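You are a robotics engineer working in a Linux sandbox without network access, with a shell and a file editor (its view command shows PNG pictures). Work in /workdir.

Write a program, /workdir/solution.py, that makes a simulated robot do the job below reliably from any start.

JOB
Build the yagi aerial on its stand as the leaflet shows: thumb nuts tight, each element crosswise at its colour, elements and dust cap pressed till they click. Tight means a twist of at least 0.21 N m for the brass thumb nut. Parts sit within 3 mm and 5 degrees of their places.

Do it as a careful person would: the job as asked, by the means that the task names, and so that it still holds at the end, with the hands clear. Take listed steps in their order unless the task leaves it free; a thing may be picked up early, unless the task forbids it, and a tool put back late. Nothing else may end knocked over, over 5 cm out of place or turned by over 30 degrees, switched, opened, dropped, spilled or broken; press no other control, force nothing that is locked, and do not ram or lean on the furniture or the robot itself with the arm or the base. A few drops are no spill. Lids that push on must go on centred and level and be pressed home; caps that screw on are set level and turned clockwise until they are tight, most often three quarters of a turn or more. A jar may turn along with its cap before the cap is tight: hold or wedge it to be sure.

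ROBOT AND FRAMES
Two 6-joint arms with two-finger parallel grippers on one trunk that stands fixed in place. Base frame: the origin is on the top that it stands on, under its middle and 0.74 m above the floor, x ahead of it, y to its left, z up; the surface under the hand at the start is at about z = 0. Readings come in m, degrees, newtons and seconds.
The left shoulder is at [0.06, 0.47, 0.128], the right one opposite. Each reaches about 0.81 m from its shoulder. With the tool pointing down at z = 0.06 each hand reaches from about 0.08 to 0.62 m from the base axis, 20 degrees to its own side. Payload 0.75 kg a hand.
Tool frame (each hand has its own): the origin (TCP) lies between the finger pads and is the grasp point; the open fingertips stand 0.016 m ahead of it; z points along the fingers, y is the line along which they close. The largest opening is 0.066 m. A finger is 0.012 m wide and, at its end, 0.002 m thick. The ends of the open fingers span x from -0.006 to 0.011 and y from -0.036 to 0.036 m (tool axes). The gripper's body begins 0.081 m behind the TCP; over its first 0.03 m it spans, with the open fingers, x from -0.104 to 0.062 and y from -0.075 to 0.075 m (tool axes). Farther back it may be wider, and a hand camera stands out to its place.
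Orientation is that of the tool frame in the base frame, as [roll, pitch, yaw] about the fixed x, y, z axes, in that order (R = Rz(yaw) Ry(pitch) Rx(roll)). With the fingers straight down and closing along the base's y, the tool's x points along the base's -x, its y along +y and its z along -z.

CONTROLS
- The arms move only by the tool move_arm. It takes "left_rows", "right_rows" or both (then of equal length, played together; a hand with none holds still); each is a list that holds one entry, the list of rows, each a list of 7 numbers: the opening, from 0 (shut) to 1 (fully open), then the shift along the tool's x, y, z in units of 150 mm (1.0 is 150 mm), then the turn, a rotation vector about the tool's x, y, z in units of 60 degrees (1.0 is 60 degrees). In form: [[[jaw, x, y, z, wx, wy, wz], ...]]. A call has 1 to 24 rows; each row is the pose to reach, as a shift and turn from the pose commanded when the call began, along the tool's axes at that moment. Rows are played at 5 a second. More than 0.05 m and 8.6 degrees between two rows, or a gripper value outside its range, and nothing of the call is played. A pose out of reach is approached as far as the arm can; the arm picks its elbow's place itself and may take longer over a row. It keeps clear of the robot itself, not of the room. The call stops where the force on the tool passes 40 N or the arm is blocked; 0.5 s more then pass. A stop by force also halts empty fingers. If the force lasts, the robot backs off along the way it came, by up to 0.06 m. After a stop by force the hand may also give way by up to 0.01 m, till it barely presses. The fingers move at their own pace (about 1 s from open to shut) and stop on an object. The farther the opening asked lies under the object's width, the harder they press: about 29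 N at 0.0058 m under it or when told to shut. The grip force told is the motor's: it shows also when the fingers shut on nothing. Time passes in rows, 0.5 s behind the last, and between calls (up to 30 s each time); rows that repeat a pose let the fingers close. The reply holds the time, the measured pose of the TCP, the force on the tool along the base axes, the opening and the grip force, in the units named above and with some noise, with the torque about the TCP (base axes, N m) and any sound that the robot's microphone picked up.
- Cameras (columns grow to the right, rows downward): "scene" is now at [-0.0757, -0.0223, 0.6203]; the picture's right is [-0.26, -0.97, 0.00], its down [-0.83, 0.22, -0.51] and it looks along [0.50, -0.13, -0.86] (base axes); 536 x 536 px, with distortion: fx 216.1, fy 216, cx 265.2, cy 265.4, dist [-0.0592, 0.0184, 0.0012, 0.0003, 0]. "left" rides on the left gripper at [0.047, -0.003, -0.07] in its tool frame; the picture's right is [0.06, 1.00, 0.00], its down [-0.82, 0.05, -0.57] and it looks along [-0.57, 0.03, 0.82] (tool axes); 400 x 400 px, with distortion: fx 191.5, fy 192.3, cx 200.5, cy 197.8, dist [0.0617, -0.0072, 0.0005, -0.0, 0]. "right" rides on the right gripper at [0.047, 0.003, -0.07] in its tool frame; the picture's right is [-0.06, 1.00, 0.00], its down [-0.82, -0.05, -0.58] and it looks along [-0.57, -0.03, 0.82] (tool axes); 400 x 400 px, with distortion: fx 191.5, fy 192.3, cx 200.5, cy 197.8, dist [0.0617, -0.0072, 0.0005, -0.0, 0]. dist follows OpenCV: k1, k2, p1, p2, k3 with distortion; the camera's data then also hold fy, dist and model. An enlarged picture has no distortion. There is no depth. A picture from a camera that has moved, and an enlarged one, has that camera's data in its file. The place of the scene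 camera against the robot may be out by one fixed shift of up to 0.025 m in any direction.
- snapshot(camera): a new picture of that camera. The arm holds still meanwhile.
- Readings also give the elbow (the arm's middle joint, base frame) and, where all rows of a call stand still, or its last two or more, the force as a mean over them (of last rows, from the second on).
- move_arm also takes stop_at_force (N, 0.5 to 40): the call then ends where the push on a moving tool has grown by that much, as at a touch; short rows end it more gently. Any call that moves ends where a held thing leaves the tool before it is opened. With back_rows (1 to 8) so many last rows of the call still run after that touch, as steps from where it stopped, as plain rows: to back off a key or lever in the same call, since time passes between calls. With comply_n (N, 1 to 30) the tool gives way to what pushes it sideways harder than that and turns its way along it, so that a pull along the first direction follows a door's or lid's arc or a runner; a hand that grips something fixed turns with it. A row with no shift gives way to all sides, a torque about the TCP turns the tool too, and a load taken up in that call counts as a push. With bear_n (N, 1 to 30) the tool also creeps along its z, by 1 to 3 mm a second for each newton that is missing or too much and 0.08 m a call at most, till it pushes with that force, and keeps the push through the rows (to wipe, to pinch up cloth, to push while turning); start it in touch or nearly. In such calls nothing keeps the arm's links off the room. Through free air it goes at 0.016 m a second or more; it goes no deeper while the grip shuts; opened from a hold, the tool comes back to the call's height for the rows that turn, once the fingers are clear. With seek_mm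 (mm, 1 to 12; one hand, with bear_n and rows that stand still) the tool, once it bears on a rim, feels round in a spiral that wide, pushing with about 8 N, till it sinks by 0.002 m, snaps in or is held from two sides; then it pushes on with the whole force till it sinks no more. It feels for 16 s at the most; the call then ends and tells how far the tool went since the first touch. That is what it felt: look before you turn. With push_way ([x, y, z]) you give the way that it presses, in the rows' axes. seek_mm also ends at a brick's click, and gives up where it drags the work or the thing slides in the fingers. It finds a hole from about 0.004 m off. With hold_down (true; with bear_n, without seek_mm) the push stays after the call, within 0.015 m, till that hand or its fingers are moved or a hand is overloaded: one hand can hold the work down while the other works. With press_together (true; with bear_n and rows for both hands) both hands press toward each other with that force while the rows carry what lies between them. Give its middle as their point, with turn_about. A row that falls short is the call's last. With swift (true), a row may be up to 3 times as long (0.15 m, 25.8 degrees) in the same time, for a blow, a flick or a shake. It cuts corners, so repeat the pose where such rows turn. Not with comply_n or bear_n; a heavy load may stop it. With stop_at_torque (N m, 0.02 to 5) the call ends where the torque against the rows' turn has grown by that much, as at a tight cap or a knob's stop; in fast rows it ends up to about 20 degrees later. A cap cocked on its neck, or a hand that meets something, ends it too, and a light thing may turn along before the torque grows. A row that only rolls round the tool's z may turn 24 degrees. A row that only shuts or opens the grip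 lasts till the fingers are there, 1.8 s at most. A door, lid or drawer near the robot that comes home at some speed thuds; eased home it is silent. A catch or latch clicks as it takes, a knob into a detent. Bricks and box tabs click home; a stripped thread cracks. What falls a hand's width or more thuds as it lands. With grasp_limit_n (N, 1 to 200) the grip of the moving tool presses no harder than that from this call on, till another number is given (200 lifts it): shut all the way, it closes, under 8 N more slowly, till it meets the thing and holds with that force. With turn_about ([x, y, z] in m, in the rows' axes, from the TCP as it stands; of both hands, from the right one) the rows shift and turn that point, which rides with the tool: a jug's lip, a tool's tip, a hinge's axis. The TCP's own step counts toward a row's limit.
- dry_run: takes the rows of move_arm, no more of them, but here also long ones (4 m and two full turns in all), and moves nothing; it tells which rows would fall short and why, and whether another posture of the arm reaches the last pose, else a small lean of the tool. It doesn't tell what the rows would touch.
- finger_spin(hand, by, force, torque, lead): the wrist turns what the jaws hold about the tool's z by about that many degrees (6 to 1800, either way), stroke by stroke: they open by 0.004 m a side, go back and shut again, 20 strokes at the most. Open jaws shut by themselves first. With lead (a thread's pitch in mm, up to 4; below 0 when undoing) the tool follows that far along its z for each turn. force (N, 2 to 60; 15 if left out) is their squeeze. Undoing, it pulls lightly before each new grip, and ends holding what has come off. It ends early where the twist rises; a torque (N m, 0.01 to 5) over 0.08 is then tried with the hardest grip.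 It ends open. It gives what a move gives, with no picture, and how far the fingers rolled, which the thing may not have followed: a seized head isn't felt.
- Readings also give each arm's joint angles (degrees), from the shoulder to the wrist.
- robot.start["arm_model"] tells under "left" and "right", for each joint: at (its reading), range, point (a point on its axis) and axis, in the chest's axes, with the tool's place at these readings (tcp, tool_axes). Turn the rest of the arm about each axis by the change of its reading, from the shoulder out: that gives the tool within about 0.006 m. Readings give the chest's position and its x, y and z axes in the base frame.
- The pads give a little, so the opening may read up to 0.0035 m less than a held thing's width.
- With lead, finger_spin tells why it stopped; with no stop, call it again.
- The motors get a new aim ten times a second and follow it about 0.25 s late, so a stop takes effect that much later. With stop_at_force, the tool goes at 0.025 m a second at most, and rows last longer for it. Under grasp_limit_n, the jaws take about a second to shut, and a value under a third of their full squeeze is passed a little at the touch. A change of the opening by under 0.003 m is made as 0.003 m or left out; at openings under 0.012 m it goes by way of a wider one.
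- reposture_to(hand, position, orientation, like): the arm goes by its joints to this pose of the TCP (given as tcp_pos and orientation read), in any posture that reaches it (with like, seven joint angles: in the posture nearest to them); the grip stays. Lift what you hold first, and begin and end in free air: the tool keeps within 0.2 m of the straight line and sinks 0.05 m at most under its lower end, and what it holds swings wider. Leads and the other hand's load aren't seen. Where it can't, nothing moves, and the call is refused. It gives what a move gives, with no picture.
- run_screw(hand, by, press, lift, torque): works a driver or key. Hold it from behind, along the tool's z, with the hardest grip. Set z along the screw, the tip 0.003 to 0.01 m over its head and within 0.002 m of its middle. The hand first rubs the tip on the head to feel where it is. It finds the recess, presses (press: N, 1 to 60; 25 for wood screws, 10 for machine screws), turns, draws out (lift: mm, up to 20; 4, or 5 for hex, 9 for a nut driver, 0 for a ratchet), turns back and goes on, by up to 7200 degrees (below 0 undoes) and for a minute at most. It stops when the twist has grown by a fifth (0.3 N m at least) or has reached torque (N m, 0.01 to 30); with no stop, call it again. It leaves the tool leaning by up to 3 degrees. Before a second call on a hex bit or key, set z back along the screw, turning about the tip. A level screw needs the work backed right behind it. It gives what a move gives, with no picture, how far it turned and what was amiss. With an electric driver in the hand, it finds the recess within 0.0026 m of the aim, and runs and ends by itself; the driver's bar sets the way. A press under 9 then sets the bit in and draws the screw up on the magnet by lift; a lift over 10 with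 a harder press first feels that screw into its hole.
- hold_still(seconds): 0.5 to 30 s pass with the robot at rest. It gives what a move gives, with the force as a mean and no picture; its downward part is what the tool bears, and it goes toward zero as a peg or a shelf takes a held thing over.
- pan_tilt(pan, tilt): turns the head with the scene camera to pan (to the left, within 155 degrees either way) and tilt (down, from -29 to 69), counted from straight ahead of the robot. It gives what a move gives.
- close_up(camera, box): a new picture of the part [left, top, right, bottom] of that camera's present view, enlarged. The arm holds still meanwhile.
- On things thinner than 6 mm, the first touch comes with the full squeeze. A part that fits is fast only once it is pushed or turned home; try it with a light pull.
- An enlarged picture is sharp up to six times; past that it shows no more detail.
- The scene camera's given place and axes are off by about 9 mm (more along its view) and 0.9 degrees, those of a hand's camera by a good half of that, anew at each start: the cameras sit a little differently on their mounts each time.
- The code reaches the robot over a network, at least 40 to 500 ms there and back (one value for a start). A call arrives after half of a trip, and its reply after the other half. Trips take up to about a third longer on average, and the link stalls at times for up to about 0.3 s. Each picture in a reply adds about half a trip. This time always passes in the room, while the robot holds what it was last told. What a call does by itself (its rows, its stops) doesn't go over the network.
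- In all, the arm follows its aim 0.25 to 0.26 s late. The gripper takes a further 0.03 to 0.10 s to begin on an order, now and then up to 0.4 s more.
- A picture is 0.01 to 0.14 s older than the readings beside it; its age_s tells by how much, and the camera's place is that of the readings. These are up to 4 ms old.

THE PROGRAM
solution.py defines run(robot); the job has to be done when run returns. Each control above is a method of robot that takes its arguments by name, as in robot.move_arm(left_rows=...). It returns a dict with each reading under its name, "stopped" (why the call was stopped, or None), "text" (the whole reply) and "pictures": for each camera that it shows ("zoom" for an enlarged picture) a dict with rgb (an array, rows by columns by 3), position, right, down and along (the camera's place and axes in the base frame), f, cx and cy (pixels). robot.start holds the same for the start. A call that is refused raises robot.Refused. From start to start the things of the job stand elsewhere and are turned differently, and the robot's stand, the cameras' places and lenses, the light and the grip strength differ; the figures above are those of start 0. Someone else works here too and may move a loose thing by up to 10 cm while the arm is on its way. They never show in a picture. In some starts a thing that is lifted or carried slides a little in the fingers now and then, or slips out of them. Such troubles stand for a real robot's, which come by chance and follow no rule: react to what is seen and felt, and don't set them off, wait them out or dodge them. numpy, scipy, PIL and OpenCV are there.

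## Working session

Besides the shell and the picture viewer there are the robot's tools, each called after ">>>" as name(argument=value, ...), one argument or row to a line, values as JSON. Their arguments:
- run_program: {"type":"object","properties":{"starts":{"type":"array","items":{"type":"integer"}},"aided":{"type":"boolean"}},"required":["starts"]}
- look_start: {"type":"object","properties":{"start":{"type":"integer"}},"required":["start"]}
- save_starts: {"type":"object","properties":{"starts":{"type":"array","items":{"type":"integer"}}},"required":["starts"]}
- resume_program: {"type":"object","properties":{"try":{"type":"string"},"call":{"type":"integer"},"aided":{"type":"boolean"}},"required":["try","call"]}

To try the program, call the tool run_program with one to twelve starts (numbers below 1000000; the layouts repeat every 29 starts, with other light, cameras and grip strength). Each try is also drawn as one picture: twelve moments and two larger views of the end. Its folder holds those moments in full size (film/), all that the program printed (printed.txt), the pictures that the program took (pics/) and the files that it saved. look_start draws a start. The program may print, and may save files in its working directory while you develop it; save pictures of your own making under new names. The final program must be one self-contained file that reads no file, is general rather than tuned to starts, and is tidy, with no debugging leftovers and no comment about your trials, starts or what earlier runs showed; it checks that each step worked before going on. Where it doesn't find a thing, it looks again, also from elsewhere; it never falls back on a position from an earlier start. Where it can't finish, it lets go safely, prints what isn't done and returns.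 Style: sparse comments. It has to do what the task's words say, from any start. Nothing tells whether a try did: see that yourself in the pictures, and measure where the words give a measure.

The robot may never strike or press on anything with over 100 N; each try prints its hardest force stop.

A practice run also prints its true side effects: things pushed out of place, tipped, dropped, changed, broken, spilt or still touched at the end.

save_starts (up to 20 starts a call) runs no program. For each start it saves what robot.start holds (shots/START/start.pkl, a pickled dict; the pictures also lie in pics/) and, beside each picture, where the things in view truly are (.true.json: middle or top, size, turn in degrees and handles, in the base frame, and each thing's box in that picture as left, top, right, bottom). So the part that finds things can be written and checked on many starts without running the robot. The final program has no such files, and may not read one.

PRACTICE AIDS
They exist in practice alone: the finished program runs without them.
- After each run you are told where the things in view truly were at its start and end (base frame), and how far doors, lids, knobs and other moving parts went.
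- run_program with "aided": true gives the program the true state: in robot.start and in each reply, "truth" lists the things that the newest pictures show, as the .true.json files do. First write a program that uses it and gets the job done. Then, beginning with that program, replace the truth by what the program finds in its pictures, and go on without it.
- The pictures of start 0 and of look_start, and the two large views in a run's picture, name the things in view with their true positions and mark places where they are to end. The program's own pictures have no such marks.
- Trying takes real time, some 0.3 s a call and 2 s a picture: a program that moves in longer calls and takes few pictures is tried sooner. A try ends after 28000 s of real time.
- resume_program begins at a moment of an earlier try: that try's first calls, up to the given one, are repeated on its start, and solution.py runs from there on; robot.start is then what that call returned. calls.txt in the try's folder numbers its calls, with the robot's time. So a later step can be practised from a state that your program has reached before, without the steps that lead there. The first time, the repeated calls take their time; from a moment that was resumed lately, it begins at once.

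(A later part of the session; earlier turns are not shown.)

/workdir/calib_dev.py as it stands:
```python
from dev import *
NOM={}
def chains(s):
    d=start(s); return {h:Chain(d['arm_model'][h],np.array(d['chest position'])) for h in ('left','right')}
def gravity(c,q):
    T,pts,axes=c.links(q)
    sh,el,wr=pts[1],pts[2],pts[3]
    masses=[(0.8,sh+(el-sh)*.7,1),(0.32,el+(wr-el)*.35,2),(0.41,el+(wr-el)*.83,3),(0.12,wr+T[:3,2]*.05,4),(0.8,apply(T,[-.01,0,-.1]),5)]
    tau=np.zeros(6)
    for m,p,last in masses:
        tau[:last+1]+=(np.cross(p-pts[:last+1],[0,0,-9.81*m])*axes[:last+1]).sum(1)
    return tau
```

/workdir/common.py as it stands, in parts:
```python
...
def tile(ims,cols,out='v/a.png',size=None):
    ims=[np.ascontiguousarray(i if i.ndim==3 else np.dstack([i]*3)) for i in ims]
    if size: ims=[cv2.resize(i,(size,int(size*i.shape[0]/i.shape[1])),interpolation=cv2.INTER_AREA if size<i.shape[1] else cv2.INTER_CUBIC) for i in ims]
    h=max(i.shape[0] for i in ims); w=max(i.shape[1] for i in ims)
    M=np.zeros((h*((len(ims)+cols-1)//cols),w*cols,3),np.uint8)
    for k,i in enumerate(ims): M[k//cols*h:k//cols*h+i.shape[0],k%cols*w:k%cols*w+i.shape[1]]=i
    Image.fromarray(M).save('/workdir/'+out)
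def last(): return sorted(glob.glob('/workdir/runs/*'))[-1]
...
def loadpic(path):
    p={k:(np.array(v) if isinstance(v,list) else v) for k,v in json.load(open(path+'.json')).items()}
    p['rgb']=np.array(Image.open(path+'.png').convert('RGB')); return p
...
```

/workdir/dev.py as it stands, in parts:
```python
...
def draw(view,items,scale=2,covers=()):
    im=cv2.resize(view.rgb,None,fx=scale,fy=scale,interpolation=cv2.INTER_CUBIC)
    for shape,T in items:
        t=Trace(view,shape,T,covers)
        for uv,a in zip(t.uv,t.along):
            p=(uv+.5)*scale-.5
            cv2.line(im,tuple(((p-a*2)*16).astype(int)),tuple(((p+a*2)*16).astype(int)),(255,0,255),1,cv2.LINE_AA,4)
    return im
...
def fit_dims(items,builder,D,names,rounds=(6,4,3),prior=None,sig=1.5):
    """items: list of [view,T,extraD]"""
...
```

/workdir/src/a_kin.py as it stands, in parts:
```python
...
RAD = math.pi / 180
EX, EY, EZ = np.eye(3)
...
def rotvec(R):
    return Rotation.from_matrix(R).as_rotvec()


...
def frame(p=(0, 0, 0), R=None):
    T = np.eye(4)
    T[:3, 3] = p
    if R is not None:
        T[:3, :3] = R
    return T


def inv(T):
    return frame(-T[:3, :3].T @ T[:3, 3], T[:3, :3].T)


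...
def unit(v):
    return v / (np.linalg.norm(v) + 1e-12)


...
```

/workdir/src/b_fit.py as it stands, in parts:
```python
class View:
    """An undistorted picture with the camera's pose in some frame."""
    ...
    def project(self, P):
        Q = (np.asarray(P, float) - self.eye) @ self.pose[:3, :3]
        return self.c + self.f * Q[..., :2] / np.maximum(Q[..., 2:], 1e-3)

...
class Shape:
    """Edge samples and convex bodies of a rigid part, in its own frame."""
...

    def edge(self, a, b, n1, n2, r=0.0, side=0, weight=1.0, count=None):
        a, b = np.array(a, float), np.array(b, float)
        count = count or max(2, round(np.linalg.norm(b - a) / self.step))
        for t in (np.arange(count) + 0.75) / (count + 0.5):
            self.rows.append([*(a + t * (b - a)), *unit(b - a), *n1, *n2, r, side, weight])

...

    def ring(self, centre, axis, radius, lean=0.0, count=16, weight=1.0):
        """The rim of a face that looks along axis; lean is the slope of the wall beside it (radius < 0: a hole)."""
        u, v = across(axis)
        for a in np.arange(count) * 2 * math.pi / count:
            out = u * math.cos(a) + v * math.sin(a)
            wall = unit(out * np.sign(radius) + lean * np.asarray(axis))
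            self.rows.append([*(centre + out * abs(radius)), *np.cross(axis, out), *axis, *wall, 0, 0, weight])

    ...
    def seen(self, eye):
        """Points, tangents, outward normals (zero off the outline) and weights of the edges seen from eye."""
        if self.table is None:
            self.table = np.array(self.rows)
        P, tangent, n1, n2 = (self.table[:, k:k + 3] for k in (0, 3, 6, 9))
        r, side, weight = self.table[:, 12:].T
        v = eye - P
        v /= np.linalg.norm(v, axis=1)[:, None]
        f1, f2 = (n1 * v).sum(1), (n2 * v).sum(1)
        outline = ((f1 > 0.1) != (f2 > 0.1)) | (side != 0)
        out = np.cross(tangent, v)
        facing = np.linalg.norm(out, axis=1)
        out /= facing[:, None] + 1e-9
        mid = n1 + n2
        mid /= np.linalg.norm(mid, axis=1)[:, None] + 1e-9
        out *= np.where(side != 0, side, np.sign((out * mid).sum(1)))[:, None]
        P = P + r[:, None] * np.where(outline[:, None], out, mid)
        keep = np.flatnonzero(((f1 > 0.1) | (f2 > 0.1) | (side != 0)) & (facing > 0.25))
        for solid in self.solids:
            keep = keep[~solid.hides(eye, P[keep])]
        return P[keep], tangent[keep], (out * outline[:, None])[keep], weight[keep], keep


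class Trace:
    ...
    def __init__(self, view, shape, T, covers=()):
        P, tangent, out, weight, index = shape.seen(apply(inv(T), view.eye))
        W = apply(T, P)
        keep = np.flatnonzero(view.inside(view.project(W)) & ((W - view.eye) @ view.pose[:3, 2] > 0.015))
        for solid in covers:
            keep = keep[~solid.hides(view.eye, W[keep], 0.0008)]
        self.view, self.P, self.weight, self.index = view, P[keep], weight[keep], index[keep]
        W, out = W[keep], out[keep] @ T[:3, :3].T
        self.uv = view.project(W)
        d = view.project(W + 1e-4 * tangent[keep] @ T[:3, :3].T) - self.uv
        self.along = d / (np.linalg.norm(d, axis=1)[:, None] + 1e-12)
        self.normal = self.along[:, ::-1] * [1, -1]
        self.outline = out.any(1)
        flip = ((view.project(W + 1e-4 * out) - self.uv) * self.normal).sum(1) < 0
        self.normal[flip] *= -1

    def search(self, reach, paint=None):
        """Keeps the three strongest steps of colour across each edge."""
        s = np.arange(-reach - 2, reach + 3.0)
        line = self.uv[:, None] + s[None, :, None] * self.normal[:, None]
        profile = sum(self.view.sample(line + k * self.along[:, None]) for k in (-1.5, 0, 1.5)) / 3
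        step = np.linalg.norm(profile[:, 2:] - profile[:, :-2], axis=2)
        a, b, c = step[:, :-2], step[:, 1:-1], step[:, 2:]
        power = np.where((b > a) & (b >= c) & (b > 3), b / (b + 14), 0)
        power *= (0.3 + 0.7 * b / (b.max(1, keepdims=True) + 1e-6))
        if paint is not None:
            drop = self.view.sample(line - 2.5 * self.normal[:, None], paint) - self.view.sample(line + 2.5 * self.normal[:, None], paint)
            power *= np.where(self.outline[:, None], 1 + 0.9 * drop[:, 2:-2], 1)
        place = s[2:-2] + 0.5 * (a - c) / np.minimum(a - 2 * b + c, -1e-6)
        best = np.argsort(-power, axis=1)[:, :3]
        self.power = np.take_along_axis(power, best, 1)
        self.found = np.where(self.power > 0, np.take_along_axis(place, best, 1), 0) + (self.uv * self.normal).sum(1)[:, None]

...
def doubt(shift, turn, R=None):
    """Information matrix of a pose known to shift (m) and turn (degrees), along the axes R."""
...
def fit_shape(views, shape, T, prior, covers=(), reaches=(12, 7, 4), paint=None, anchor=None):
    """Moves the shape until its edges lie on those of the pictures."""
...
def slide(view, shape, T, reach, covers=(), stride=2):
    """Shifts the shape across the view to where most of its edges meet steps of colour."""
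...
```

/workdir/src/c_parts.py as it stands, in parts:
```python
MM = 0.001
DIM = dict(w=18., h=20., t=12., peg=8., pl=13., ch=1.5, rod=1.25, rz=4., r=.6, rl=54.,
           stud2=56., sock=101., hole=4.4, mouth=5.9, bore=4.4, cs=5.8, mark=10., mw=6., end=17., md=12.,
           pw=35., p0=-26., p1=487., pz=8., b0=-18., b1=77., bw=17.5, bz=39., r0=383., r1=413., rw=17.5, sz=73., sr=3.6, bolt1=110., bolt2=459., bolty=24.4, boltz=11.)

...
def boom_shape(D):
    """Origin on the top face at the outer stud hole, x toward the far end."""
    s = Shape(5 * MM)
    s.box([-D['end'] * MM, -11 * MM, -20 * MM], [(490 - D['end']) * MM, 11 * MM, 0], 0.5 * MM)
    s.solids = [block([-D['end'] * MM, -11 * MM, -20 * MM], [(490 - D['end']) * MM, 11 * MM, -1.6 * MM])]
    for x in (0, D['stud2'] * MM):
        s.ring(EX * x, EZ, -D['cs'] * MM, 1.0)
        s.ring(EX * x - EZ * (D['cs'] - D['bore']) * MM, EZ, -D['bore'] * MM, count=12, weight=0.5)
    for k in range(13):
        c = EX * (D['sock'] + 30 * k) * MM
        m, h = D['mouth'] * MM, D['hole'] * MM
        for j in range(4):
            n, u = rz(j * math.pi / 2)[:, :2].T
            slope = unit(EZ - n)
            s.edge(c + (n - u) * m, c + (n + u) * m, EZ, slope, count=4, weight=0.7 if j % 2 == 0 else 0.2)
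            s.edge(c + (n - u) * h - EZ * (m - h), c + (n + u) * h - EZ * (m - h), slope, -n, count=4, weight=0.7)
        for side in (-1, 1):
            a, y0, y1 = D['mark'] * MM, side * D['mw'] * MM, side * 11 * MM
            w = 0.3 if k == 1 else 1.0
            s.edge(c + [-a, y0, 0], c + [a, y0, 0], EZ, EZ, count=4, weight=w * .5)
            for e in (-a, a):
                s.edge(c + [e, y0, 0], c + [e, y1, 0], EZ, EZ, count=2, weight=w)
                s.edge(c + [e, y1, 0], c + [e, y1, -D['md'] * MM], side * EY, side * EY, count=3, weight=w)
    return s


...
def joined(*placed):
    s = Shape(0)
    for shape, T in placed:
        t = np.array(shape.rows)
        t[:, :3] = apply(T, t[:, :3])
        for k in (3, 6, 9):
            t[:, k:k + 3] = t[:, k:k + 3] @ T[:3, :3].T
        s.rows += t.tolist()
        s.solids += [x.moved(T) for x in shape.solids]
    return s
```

View /workdir/v/a.png

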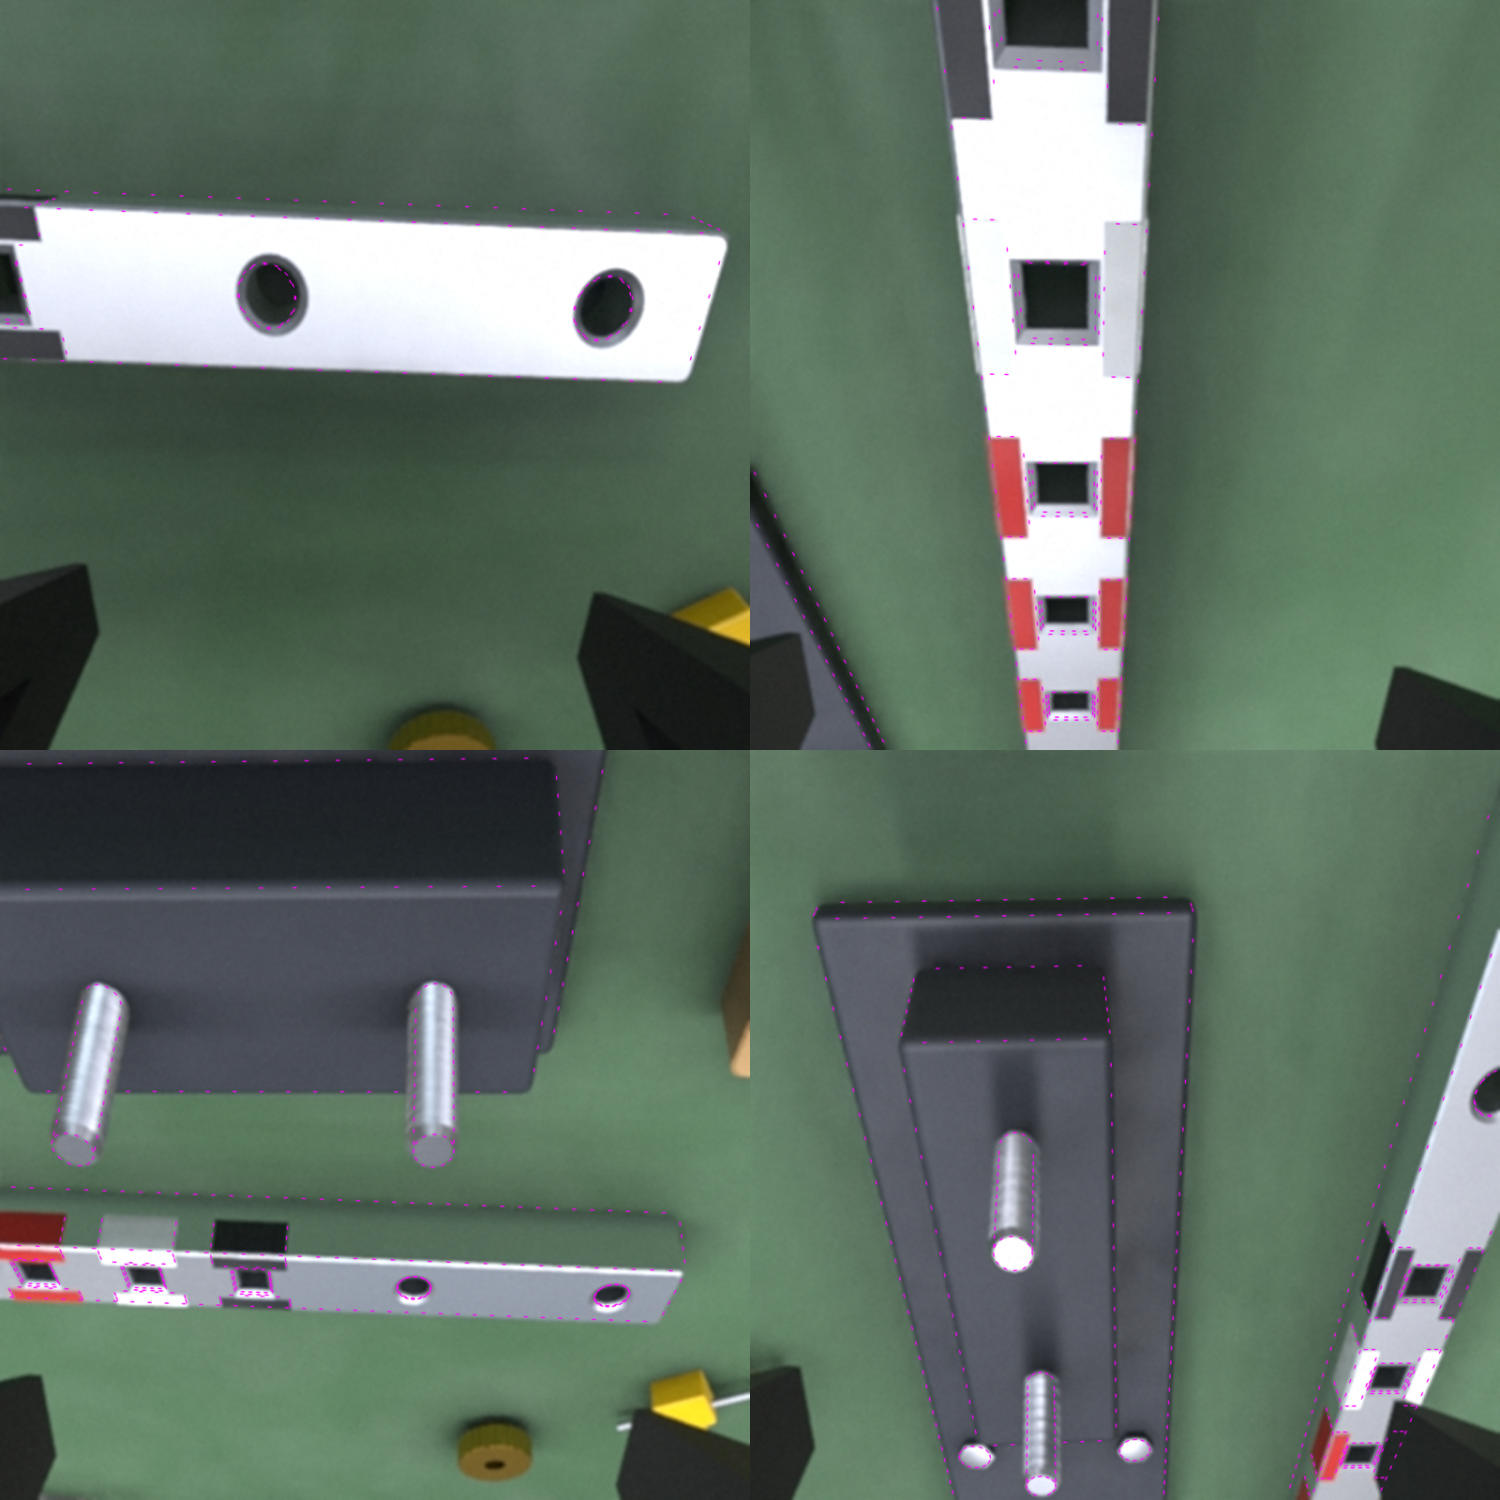

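```bash
cd /workdir
python3 -c "
from common import *
o=pickle.load(open('runs/010_start12/out.pkl','rb'))
tile([x['z']['rgb'] for x in o if x['name']=='scene' ][:2]+[o[0]['s']['rgb']],3)"
```

```text
(no output)
```

View /workdir/v/a.png

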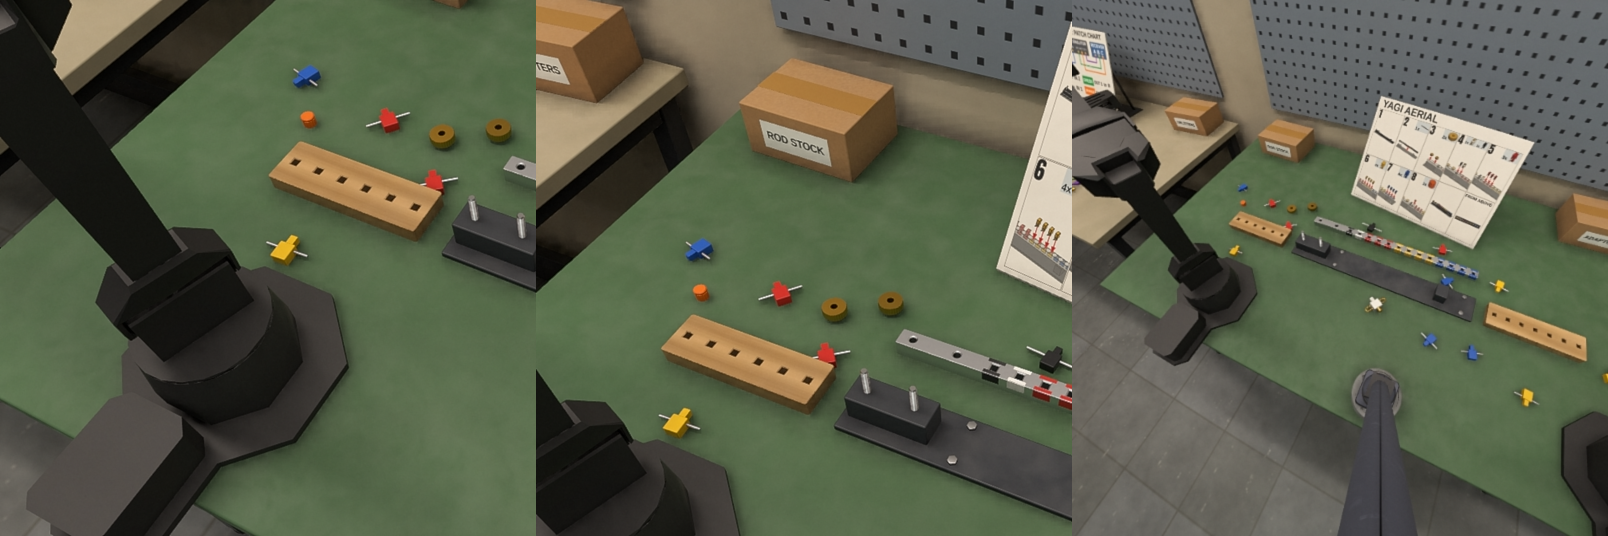

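```bash
cd /workdir; python3 - <<'EOF'
s=open('src/b_fit.py').read()
s=s.replace("def edge(self, a, b, n1, n2, r=0.0, side=0, weight=1.0, count=None):","def edge(self, a, b, n1, n2, r=0.0, side=0, weight=1.0, count=None, dark=(0, 0, 0)):")
s=s.replace("*n1, *n2, r, side, weight])","*n1, *n2, *dark, r, side, weight])")
s=s.replace("def ring(self, centre, axis, radius, lean=0.0, count=16, weight=1.0):","def ring(self, centre, axis, radius, lean=0.0, count=16, weight=1.0, dark=False):")
s=s.replace("*axis, *wall, 0, 0, weight])","*axis, *wall, *(-out * dark), 0, 0, weight])")
s=s.replace("r, side, weight = self.table[:, 12:].T","r, side, weight = self.table[:, 15:].T")
s=s.replace("""        self.normal[flip] *= -1
""","""        self.normal[flip] *= -1
        dark = shape.table[self.index, 12:15] @ T[:3, :3].T
        self.dark = np.sign(((view.project(W + 1e-4 * dark) - self.uv) * self.normal).sum(1)) * dark.any(1)
""")
s=s.replace("""        if paint is not None:
""","""        if self.dark.any():
            grey = np.log(profile.mean(2) + 12)
            fall = (grey[:, :-4] - grey[:, 4:]) * self.dark[:, None]
            power *= np.where(self.dark[:, None] != 0, np.clip(fall / (fall.max(1, keepdims=True) + 0.1), 0, 1) ** 2 * 1.2, 1)
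        if paint is not None:
""")
open('src/b_fit.py','w').write(s)
s=open('src/c_parts.py').read()
s=s.replace("for k in (3, 6, 9):","for k in (3, 6, 9, 12):")
s=s.replace("""        s.ring(EX * x, EZ, -D['cs'] * MM, 1.0)
        s.ring(EX * x - EZ * (D['cs'] - D['bore']) * MM, EZ, -D['bore'] * MM, count=12, weight=0.5)
""","""        s.ring(EX * x - EZ * D['cs'] * MM, EZ, -D['bore'] * MM, count=20, dark=True)
""")
s=s.replace("""            s.edge(c + (n - u) * m, c + (n + u) * m, EZ, slope, count=4, weight=0.7 if j % 2 == 0 else 0.2)
            s.edge(c + (n - u) * h - EZ * (m - h), c + (n + u) * h - EZ * (m - h), slope, -n, count=4, weight=0.7)
""","""            s.edge(c + n * m - u * h, c + n * m + u * h, EZ, EZ, count=4, weight=-1, dark=-n)
            s.edge(c + (n - u) * h - EZ * D['cd'] * MM, c + (n + u) * h - EZ * D['cd'] * MM, slope, -n, count=4, dark=-n)
""")
s=s.replace("bore=4.4, cs=5.8,","bore=4.4, cs=1.2, cd=1.4,").replace("hole=4.4, mouth=5.9","hole=4.2, mouth=5.4")
s=s.replace("stud2=56., sock=101.","stud2=55.2, sock=100.2").replace("pw=35., p0=-26., p1=487., pz=8., b0=-18., b1=77., bw=17.5, bz=39., r0=383., r1=413., rw=17.5, sz=73., sr=3.6, bolt1=110., bolt2=459., bolty=24.4, boltz=11.","pw=34.5, p0=-26.3, p1=483., pz=8.3, b0=-18.4, b1=75.8, bw=17.5, bz=40., r0=379.2, r1=408.3, rw=17.8, sz=72.3, sr=3.1, bolt1=108.4, bolt2=453.8, bolty=24.15, boltz=12.,\n fx1=19., fy1=30., fx2=-29., fy2=7., fx0=-2., fy0=.4, ft=1.")
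s=s.replace("""            slope = unit(EZ - n)
            s.edge(c + n * m - u * h, c + n * m + u * h, EZ, EZ, count=4, weight=-1, dark=-n)
""","""            slope = unit(EZ - n)
""")
s+='''

def finger_shape(D):
    """Outline of the fingertips as the hand's camera sees it."""
    s = Shape(1.0 * MM)
    for side in (-1, 1):
        def at(x, y, z):
            return np.array([x * MM, side * (y * MM + D['open'] / 2), z * MM])
        near, far, outer = at(7, D['fy0'], 16), at(D['fx0'], D['fy0'], 16), at(7, D['fy0'] + D['ft'], 16)
        s.edge(near, far, -side * EY, -side * EY, count=10, dark=side * EY)
        s.edge(far, far + 0.35 * (at(D['fx2'], D['fy2'], -54) - far), -side * EY, -side * EY, count=20, dark=side * EY)
        s.edge(outer, outer + 0.35 * (at(D['fx1'], D['fy1'], -40) - outer), EX, EX, count=20, dark=-side * EY)
    return s
'''
open('src/c_parts.py','w').write(s)
EOF
cat > t.py <<'EOF'
from calib_dev import *
res=pickle.load(open('cal2.pkl','rb'))
I=[];keys=[]
for s in res:
    o=pickle.load(open(f'runs/010_start{s}/out.pkl','rb'))
    for x in o:
        if x['name']=='jaw':
            h=x['h']; v=View(x['z'],res[s]['XN'][h]); w=x['r'][h+'_gripper_width']; sh=finger_shape({**DIM,'open':w}); best=None
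            for d in np.arange(-12,13,4):
                T,sc=slide(v,sh,frame(v.pose[:3,2]*d*1e-3),40); f=fit_shape([v],sh,T,doubt(.01,.3),reaches=(10,6,4))
                if best is None or f.score>best.score: best=f
            I.append([v,best.T,{'open':w}]); keys.append((s,h,w))
D=fit_dims(I,finger_shape,DIM,['fy1','fx2','fx0','fy0','ft'],(6,4,4,3),prior=doubt(.01,.3),sig=3)
for (s,h,w),i in zip(keys,I):
    f=fit_shape([i[0]],finger_shape({**D,'open':w}),frame(i[1][:3,3]),doubt(.01,.3),reaches=(6,4,3))
    X=res[s]['XN'][h]; e=inv(X)@inv(f.T)@X; k=0 if h=='left' else 1
    print(s,h,w,round(f.score,2),e[:3,3]*1e3,rotvec(e[:3,:3])/RAD,'arm fit',res[s]['x'][18+k*18:21+k*18]*1e3)
tile([draw(i[0],[(finger_shape({**D,**i[2]}),i[1])],1) for i in I[:12:2]],3)
EOF
time python3 t.py
```

```text
{'fy1': (25.96, 1.54), 'fx2': (-26.79, 0.7), 'fx0': (-3.06, 0.23), 'fy0': (0.29, 0.25), 'ft': (2.04, 0.64)}
1 left 0.066 0.83 [ 3.9   2.55 -1.54] [-0.08  0.05 -0.01] arm fit [ 4.36  1.32 -0.4 ]
1 left 0.04 0.82 [ 3.91  2.57 -2.17] [-0.12  0.06 -0.02] arm fit [ 4.36  1.32 -0.4 ]
1 left 0.02 0.83 [ 4.02  2.91 -3.68] [-0.09  0.03 -0.06] arm fit [ 4.36  1.32 -0.4 ]
1 right 0.066 0.84 [ 5.75  0.99 11.87] [-0.08 -0.05 -0.27] arm fit [6.7  2.54 9.06]
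1 right 0.04 0.83 [ 5.67  1.14 11.12] [-0.1   0.01 -0.26] arm fit [6.7  2.54 9.06]
1 right 0.02 0.83 [5.86 1.76 8.87] [-0.06 -0.   -0.05] arm fit [6.7  2.54 9.06]
12 left 0.0661 0.83 [-4.82  3.22 -6.23] [ 0.01 -0.05  0.38] arm fit [-4.42  4.59 -6.49]
12 left 0.0399 0.83 [-4.83  3.42 -6.46] [ 0.07 -0.02  0.31] arm fit [-4.42  4.59 -6.49]
12 left 0.0201 0.82 [ -5.1    4.33 -10.33] [0.08 0.03 0.06] arm fit [-4.42  4.59 -6.49]
12 right 0.0661 0.83 [ 2.35  1.65 -8.18] [-0.08  0.   -0.18] arm fit [  2.05   1.92 -10.93]
12 right 0.0399 0.84 [ 2.38  1.67 -8.5 ] [-0.09 -0.02 -0.11] arm fit [  2.05   1.92 -10.93]
12 right 0.0201 0.84 [  2.38   2.23 -11.19] [-0.05 -0.01 -0.03] arm fit [  2.05   1.92 -10.93]
21 left 0.0659 0.84 [-0.82  6.15  9.1 ] [-0.07 -0.08  0.5 ] arm fit [-0.32  5.57  8.5 ]
21 left 0.0401 0.84 [-0.68  6.44  7.99] [-0.08 -0.13  0.52] arm fit [-0.32  5.57  8.5 ]
21 left 0.0199 0.84 [-0.78  6.97  6.32] [-0.05 -0.05  0.25] arm fit [-0.32  5.57  8.5 ]
21 right 0.0659 0.81 [ 0.04  1.51 -5.03] [-0.07 -0.09  0.03] arm fit [ 0.57  1.1  -6.3 ]
21 right 0.0401 0.79 [ 0.06  1.65 -6.22] [-0.09 -0.08  0.04] arm fit [ 0.57  1.1  -6.3 ]
21 right 0.0199 0.8 [-0.01  1.89 -7.3 ] [-0.07 -0.03  0.02] arm fit [ 0.57  1.1  -6.3 ]
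real	0m4.412s
user	0m4.833s
sys	0m0.323s
```

View /workdir/v/a.png

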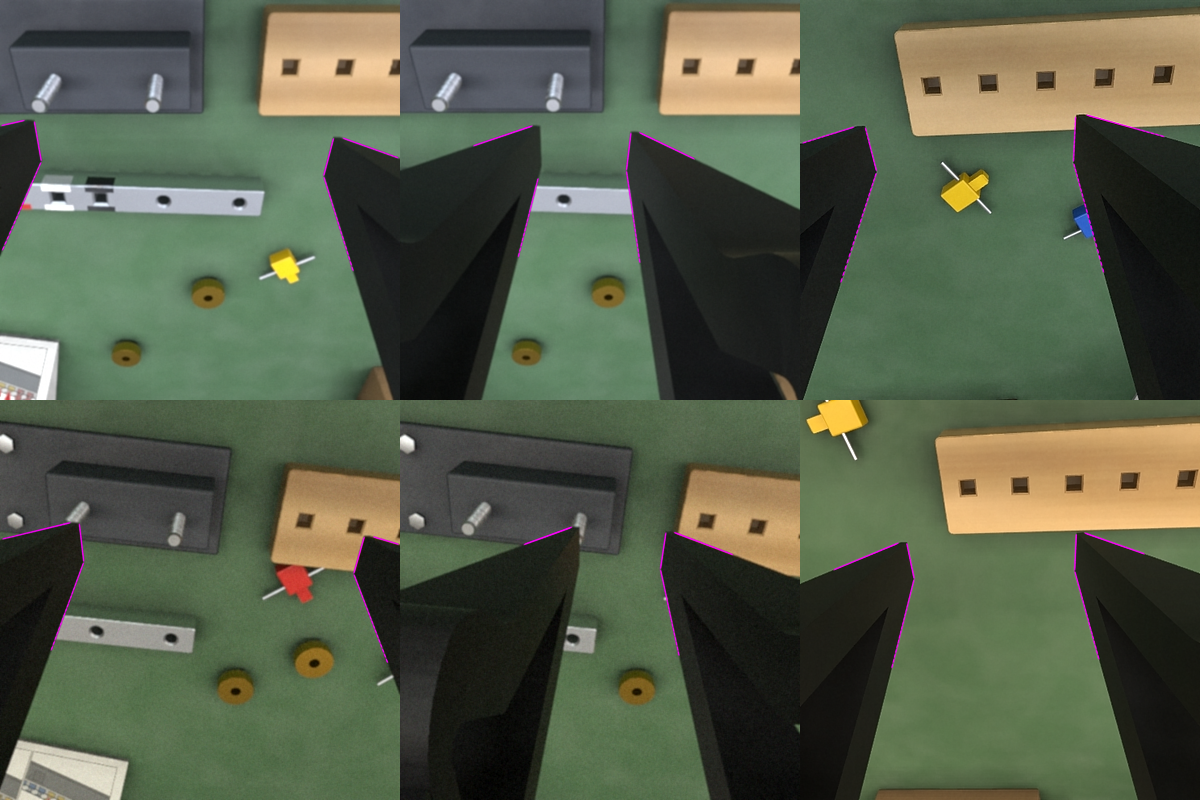

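```bash
cd /workdir; ls -la . src runs; wc -l src/*.py *.py
```

```text
.:
total 147964
drwxr-xr-x  8 agent agent     4096 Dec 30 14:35 .
drwxr-xr-x 22 root  root      4096 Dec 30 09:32 ..
-rw-r--r--  1 agent agent     1127 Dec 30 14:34 D.pkl
-rw-r--r--  1 agent agent 75596530 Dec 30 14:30 cal.pkl
-rw-r--r--  1 agent agent 75836509 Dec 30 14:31 cal2.pkl
-rw-r--r--  1 agent agent      510 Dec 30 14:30 calib_dev.py
-rw-r--r--  1 agent agent     1858 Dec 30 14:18 common.py
-rw-r--r--  1 agent agent     2072 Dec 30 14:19 dev.py
-rw-r--r--  1 agent agent      540 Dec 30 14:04 mont.py
drwxr-xr-x  2 agent agent     4096 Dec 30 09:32 pics
drwxr-xr-x 12 agent agent     4096 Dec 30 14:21 runs
drwxr-xr-x 31 agent agent     4096 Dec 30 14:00 shots
-rw-r--r--  1 agent agent     9091 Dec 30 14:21 solution.py
drwxr-xr-x  2 agent agent     4096 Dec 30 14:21 src
drwxr-xr-x  3 agent agent     4096 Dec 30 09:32 start0
-rw-r--r--  1 agent agent     1511 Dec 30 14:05 survey.py
-rw-r--r--  1 agent agent     1094 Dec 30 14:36 t.py
drwxr-xr-x  2 agent agent     4096 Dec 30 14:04 v

runs:
total 48
drwxr-xr-x 12 agent agent 4096 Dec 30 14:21 .
drwxr-xr-x  8 agent agent 4096 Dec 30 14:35 ..
drwxr-xr-x  3 agent agent 4096 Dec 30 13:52 002_start1
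drwxr-xr-x  4 agent agent 4096 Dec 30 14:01 004_start1
drwxr-xr-x  4 agent agent 4096 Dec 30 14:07 005_start1
drwxr-xr-x  4 agent agent 4096 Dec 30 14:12 006_start1
drwxr-xr-x  4 agent agent 4096 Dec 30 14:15 007_start1
drwxr-xr-x  4 agent agent 4096 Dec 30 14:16 008_start1
drwxr-xr-x  4 agent agent 4096 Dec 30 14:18 009_start1
drwxr-xr-x  4 agent agent 4096 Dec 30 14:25 010_start1
drwxr-xr-x  4 agent agent 4096 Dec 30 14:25 010_start12
drwxr-xr-x  4 agent agent 4096 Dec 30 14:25 010_start21

src:
total 44
drwxr-xr-x 2 agent agent  4096 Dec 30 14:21 .
drwxr-xr-x 8 agent agent  4096 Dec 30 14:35 ..
-rw-r--r-- 1 agent agent  4527 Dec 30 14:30 a_kin.py
-rw-r--r-- 1 agent agent 12218 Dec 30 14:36 b_fit.py
-rw-r--r-- 1 agent agent  4555 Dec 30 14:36 c_parts.py
-rw-r--r-- 1 agent agent  2639 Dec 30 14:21 x1.py
-rw-r--r-- 1 agent agent  2262 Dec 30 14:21 xbase.py
  148 src/a_kin.py
  257 src/b_fit.py
   95 src/c_parts.py
   43 src/x1.py
   40 src/xbase.py
   12 calib_dev.py
   31 common.py
   40 dev.py
   12 mont.py
  223 solution.py
   25 survey.py
   18 t.py
  944 total
```

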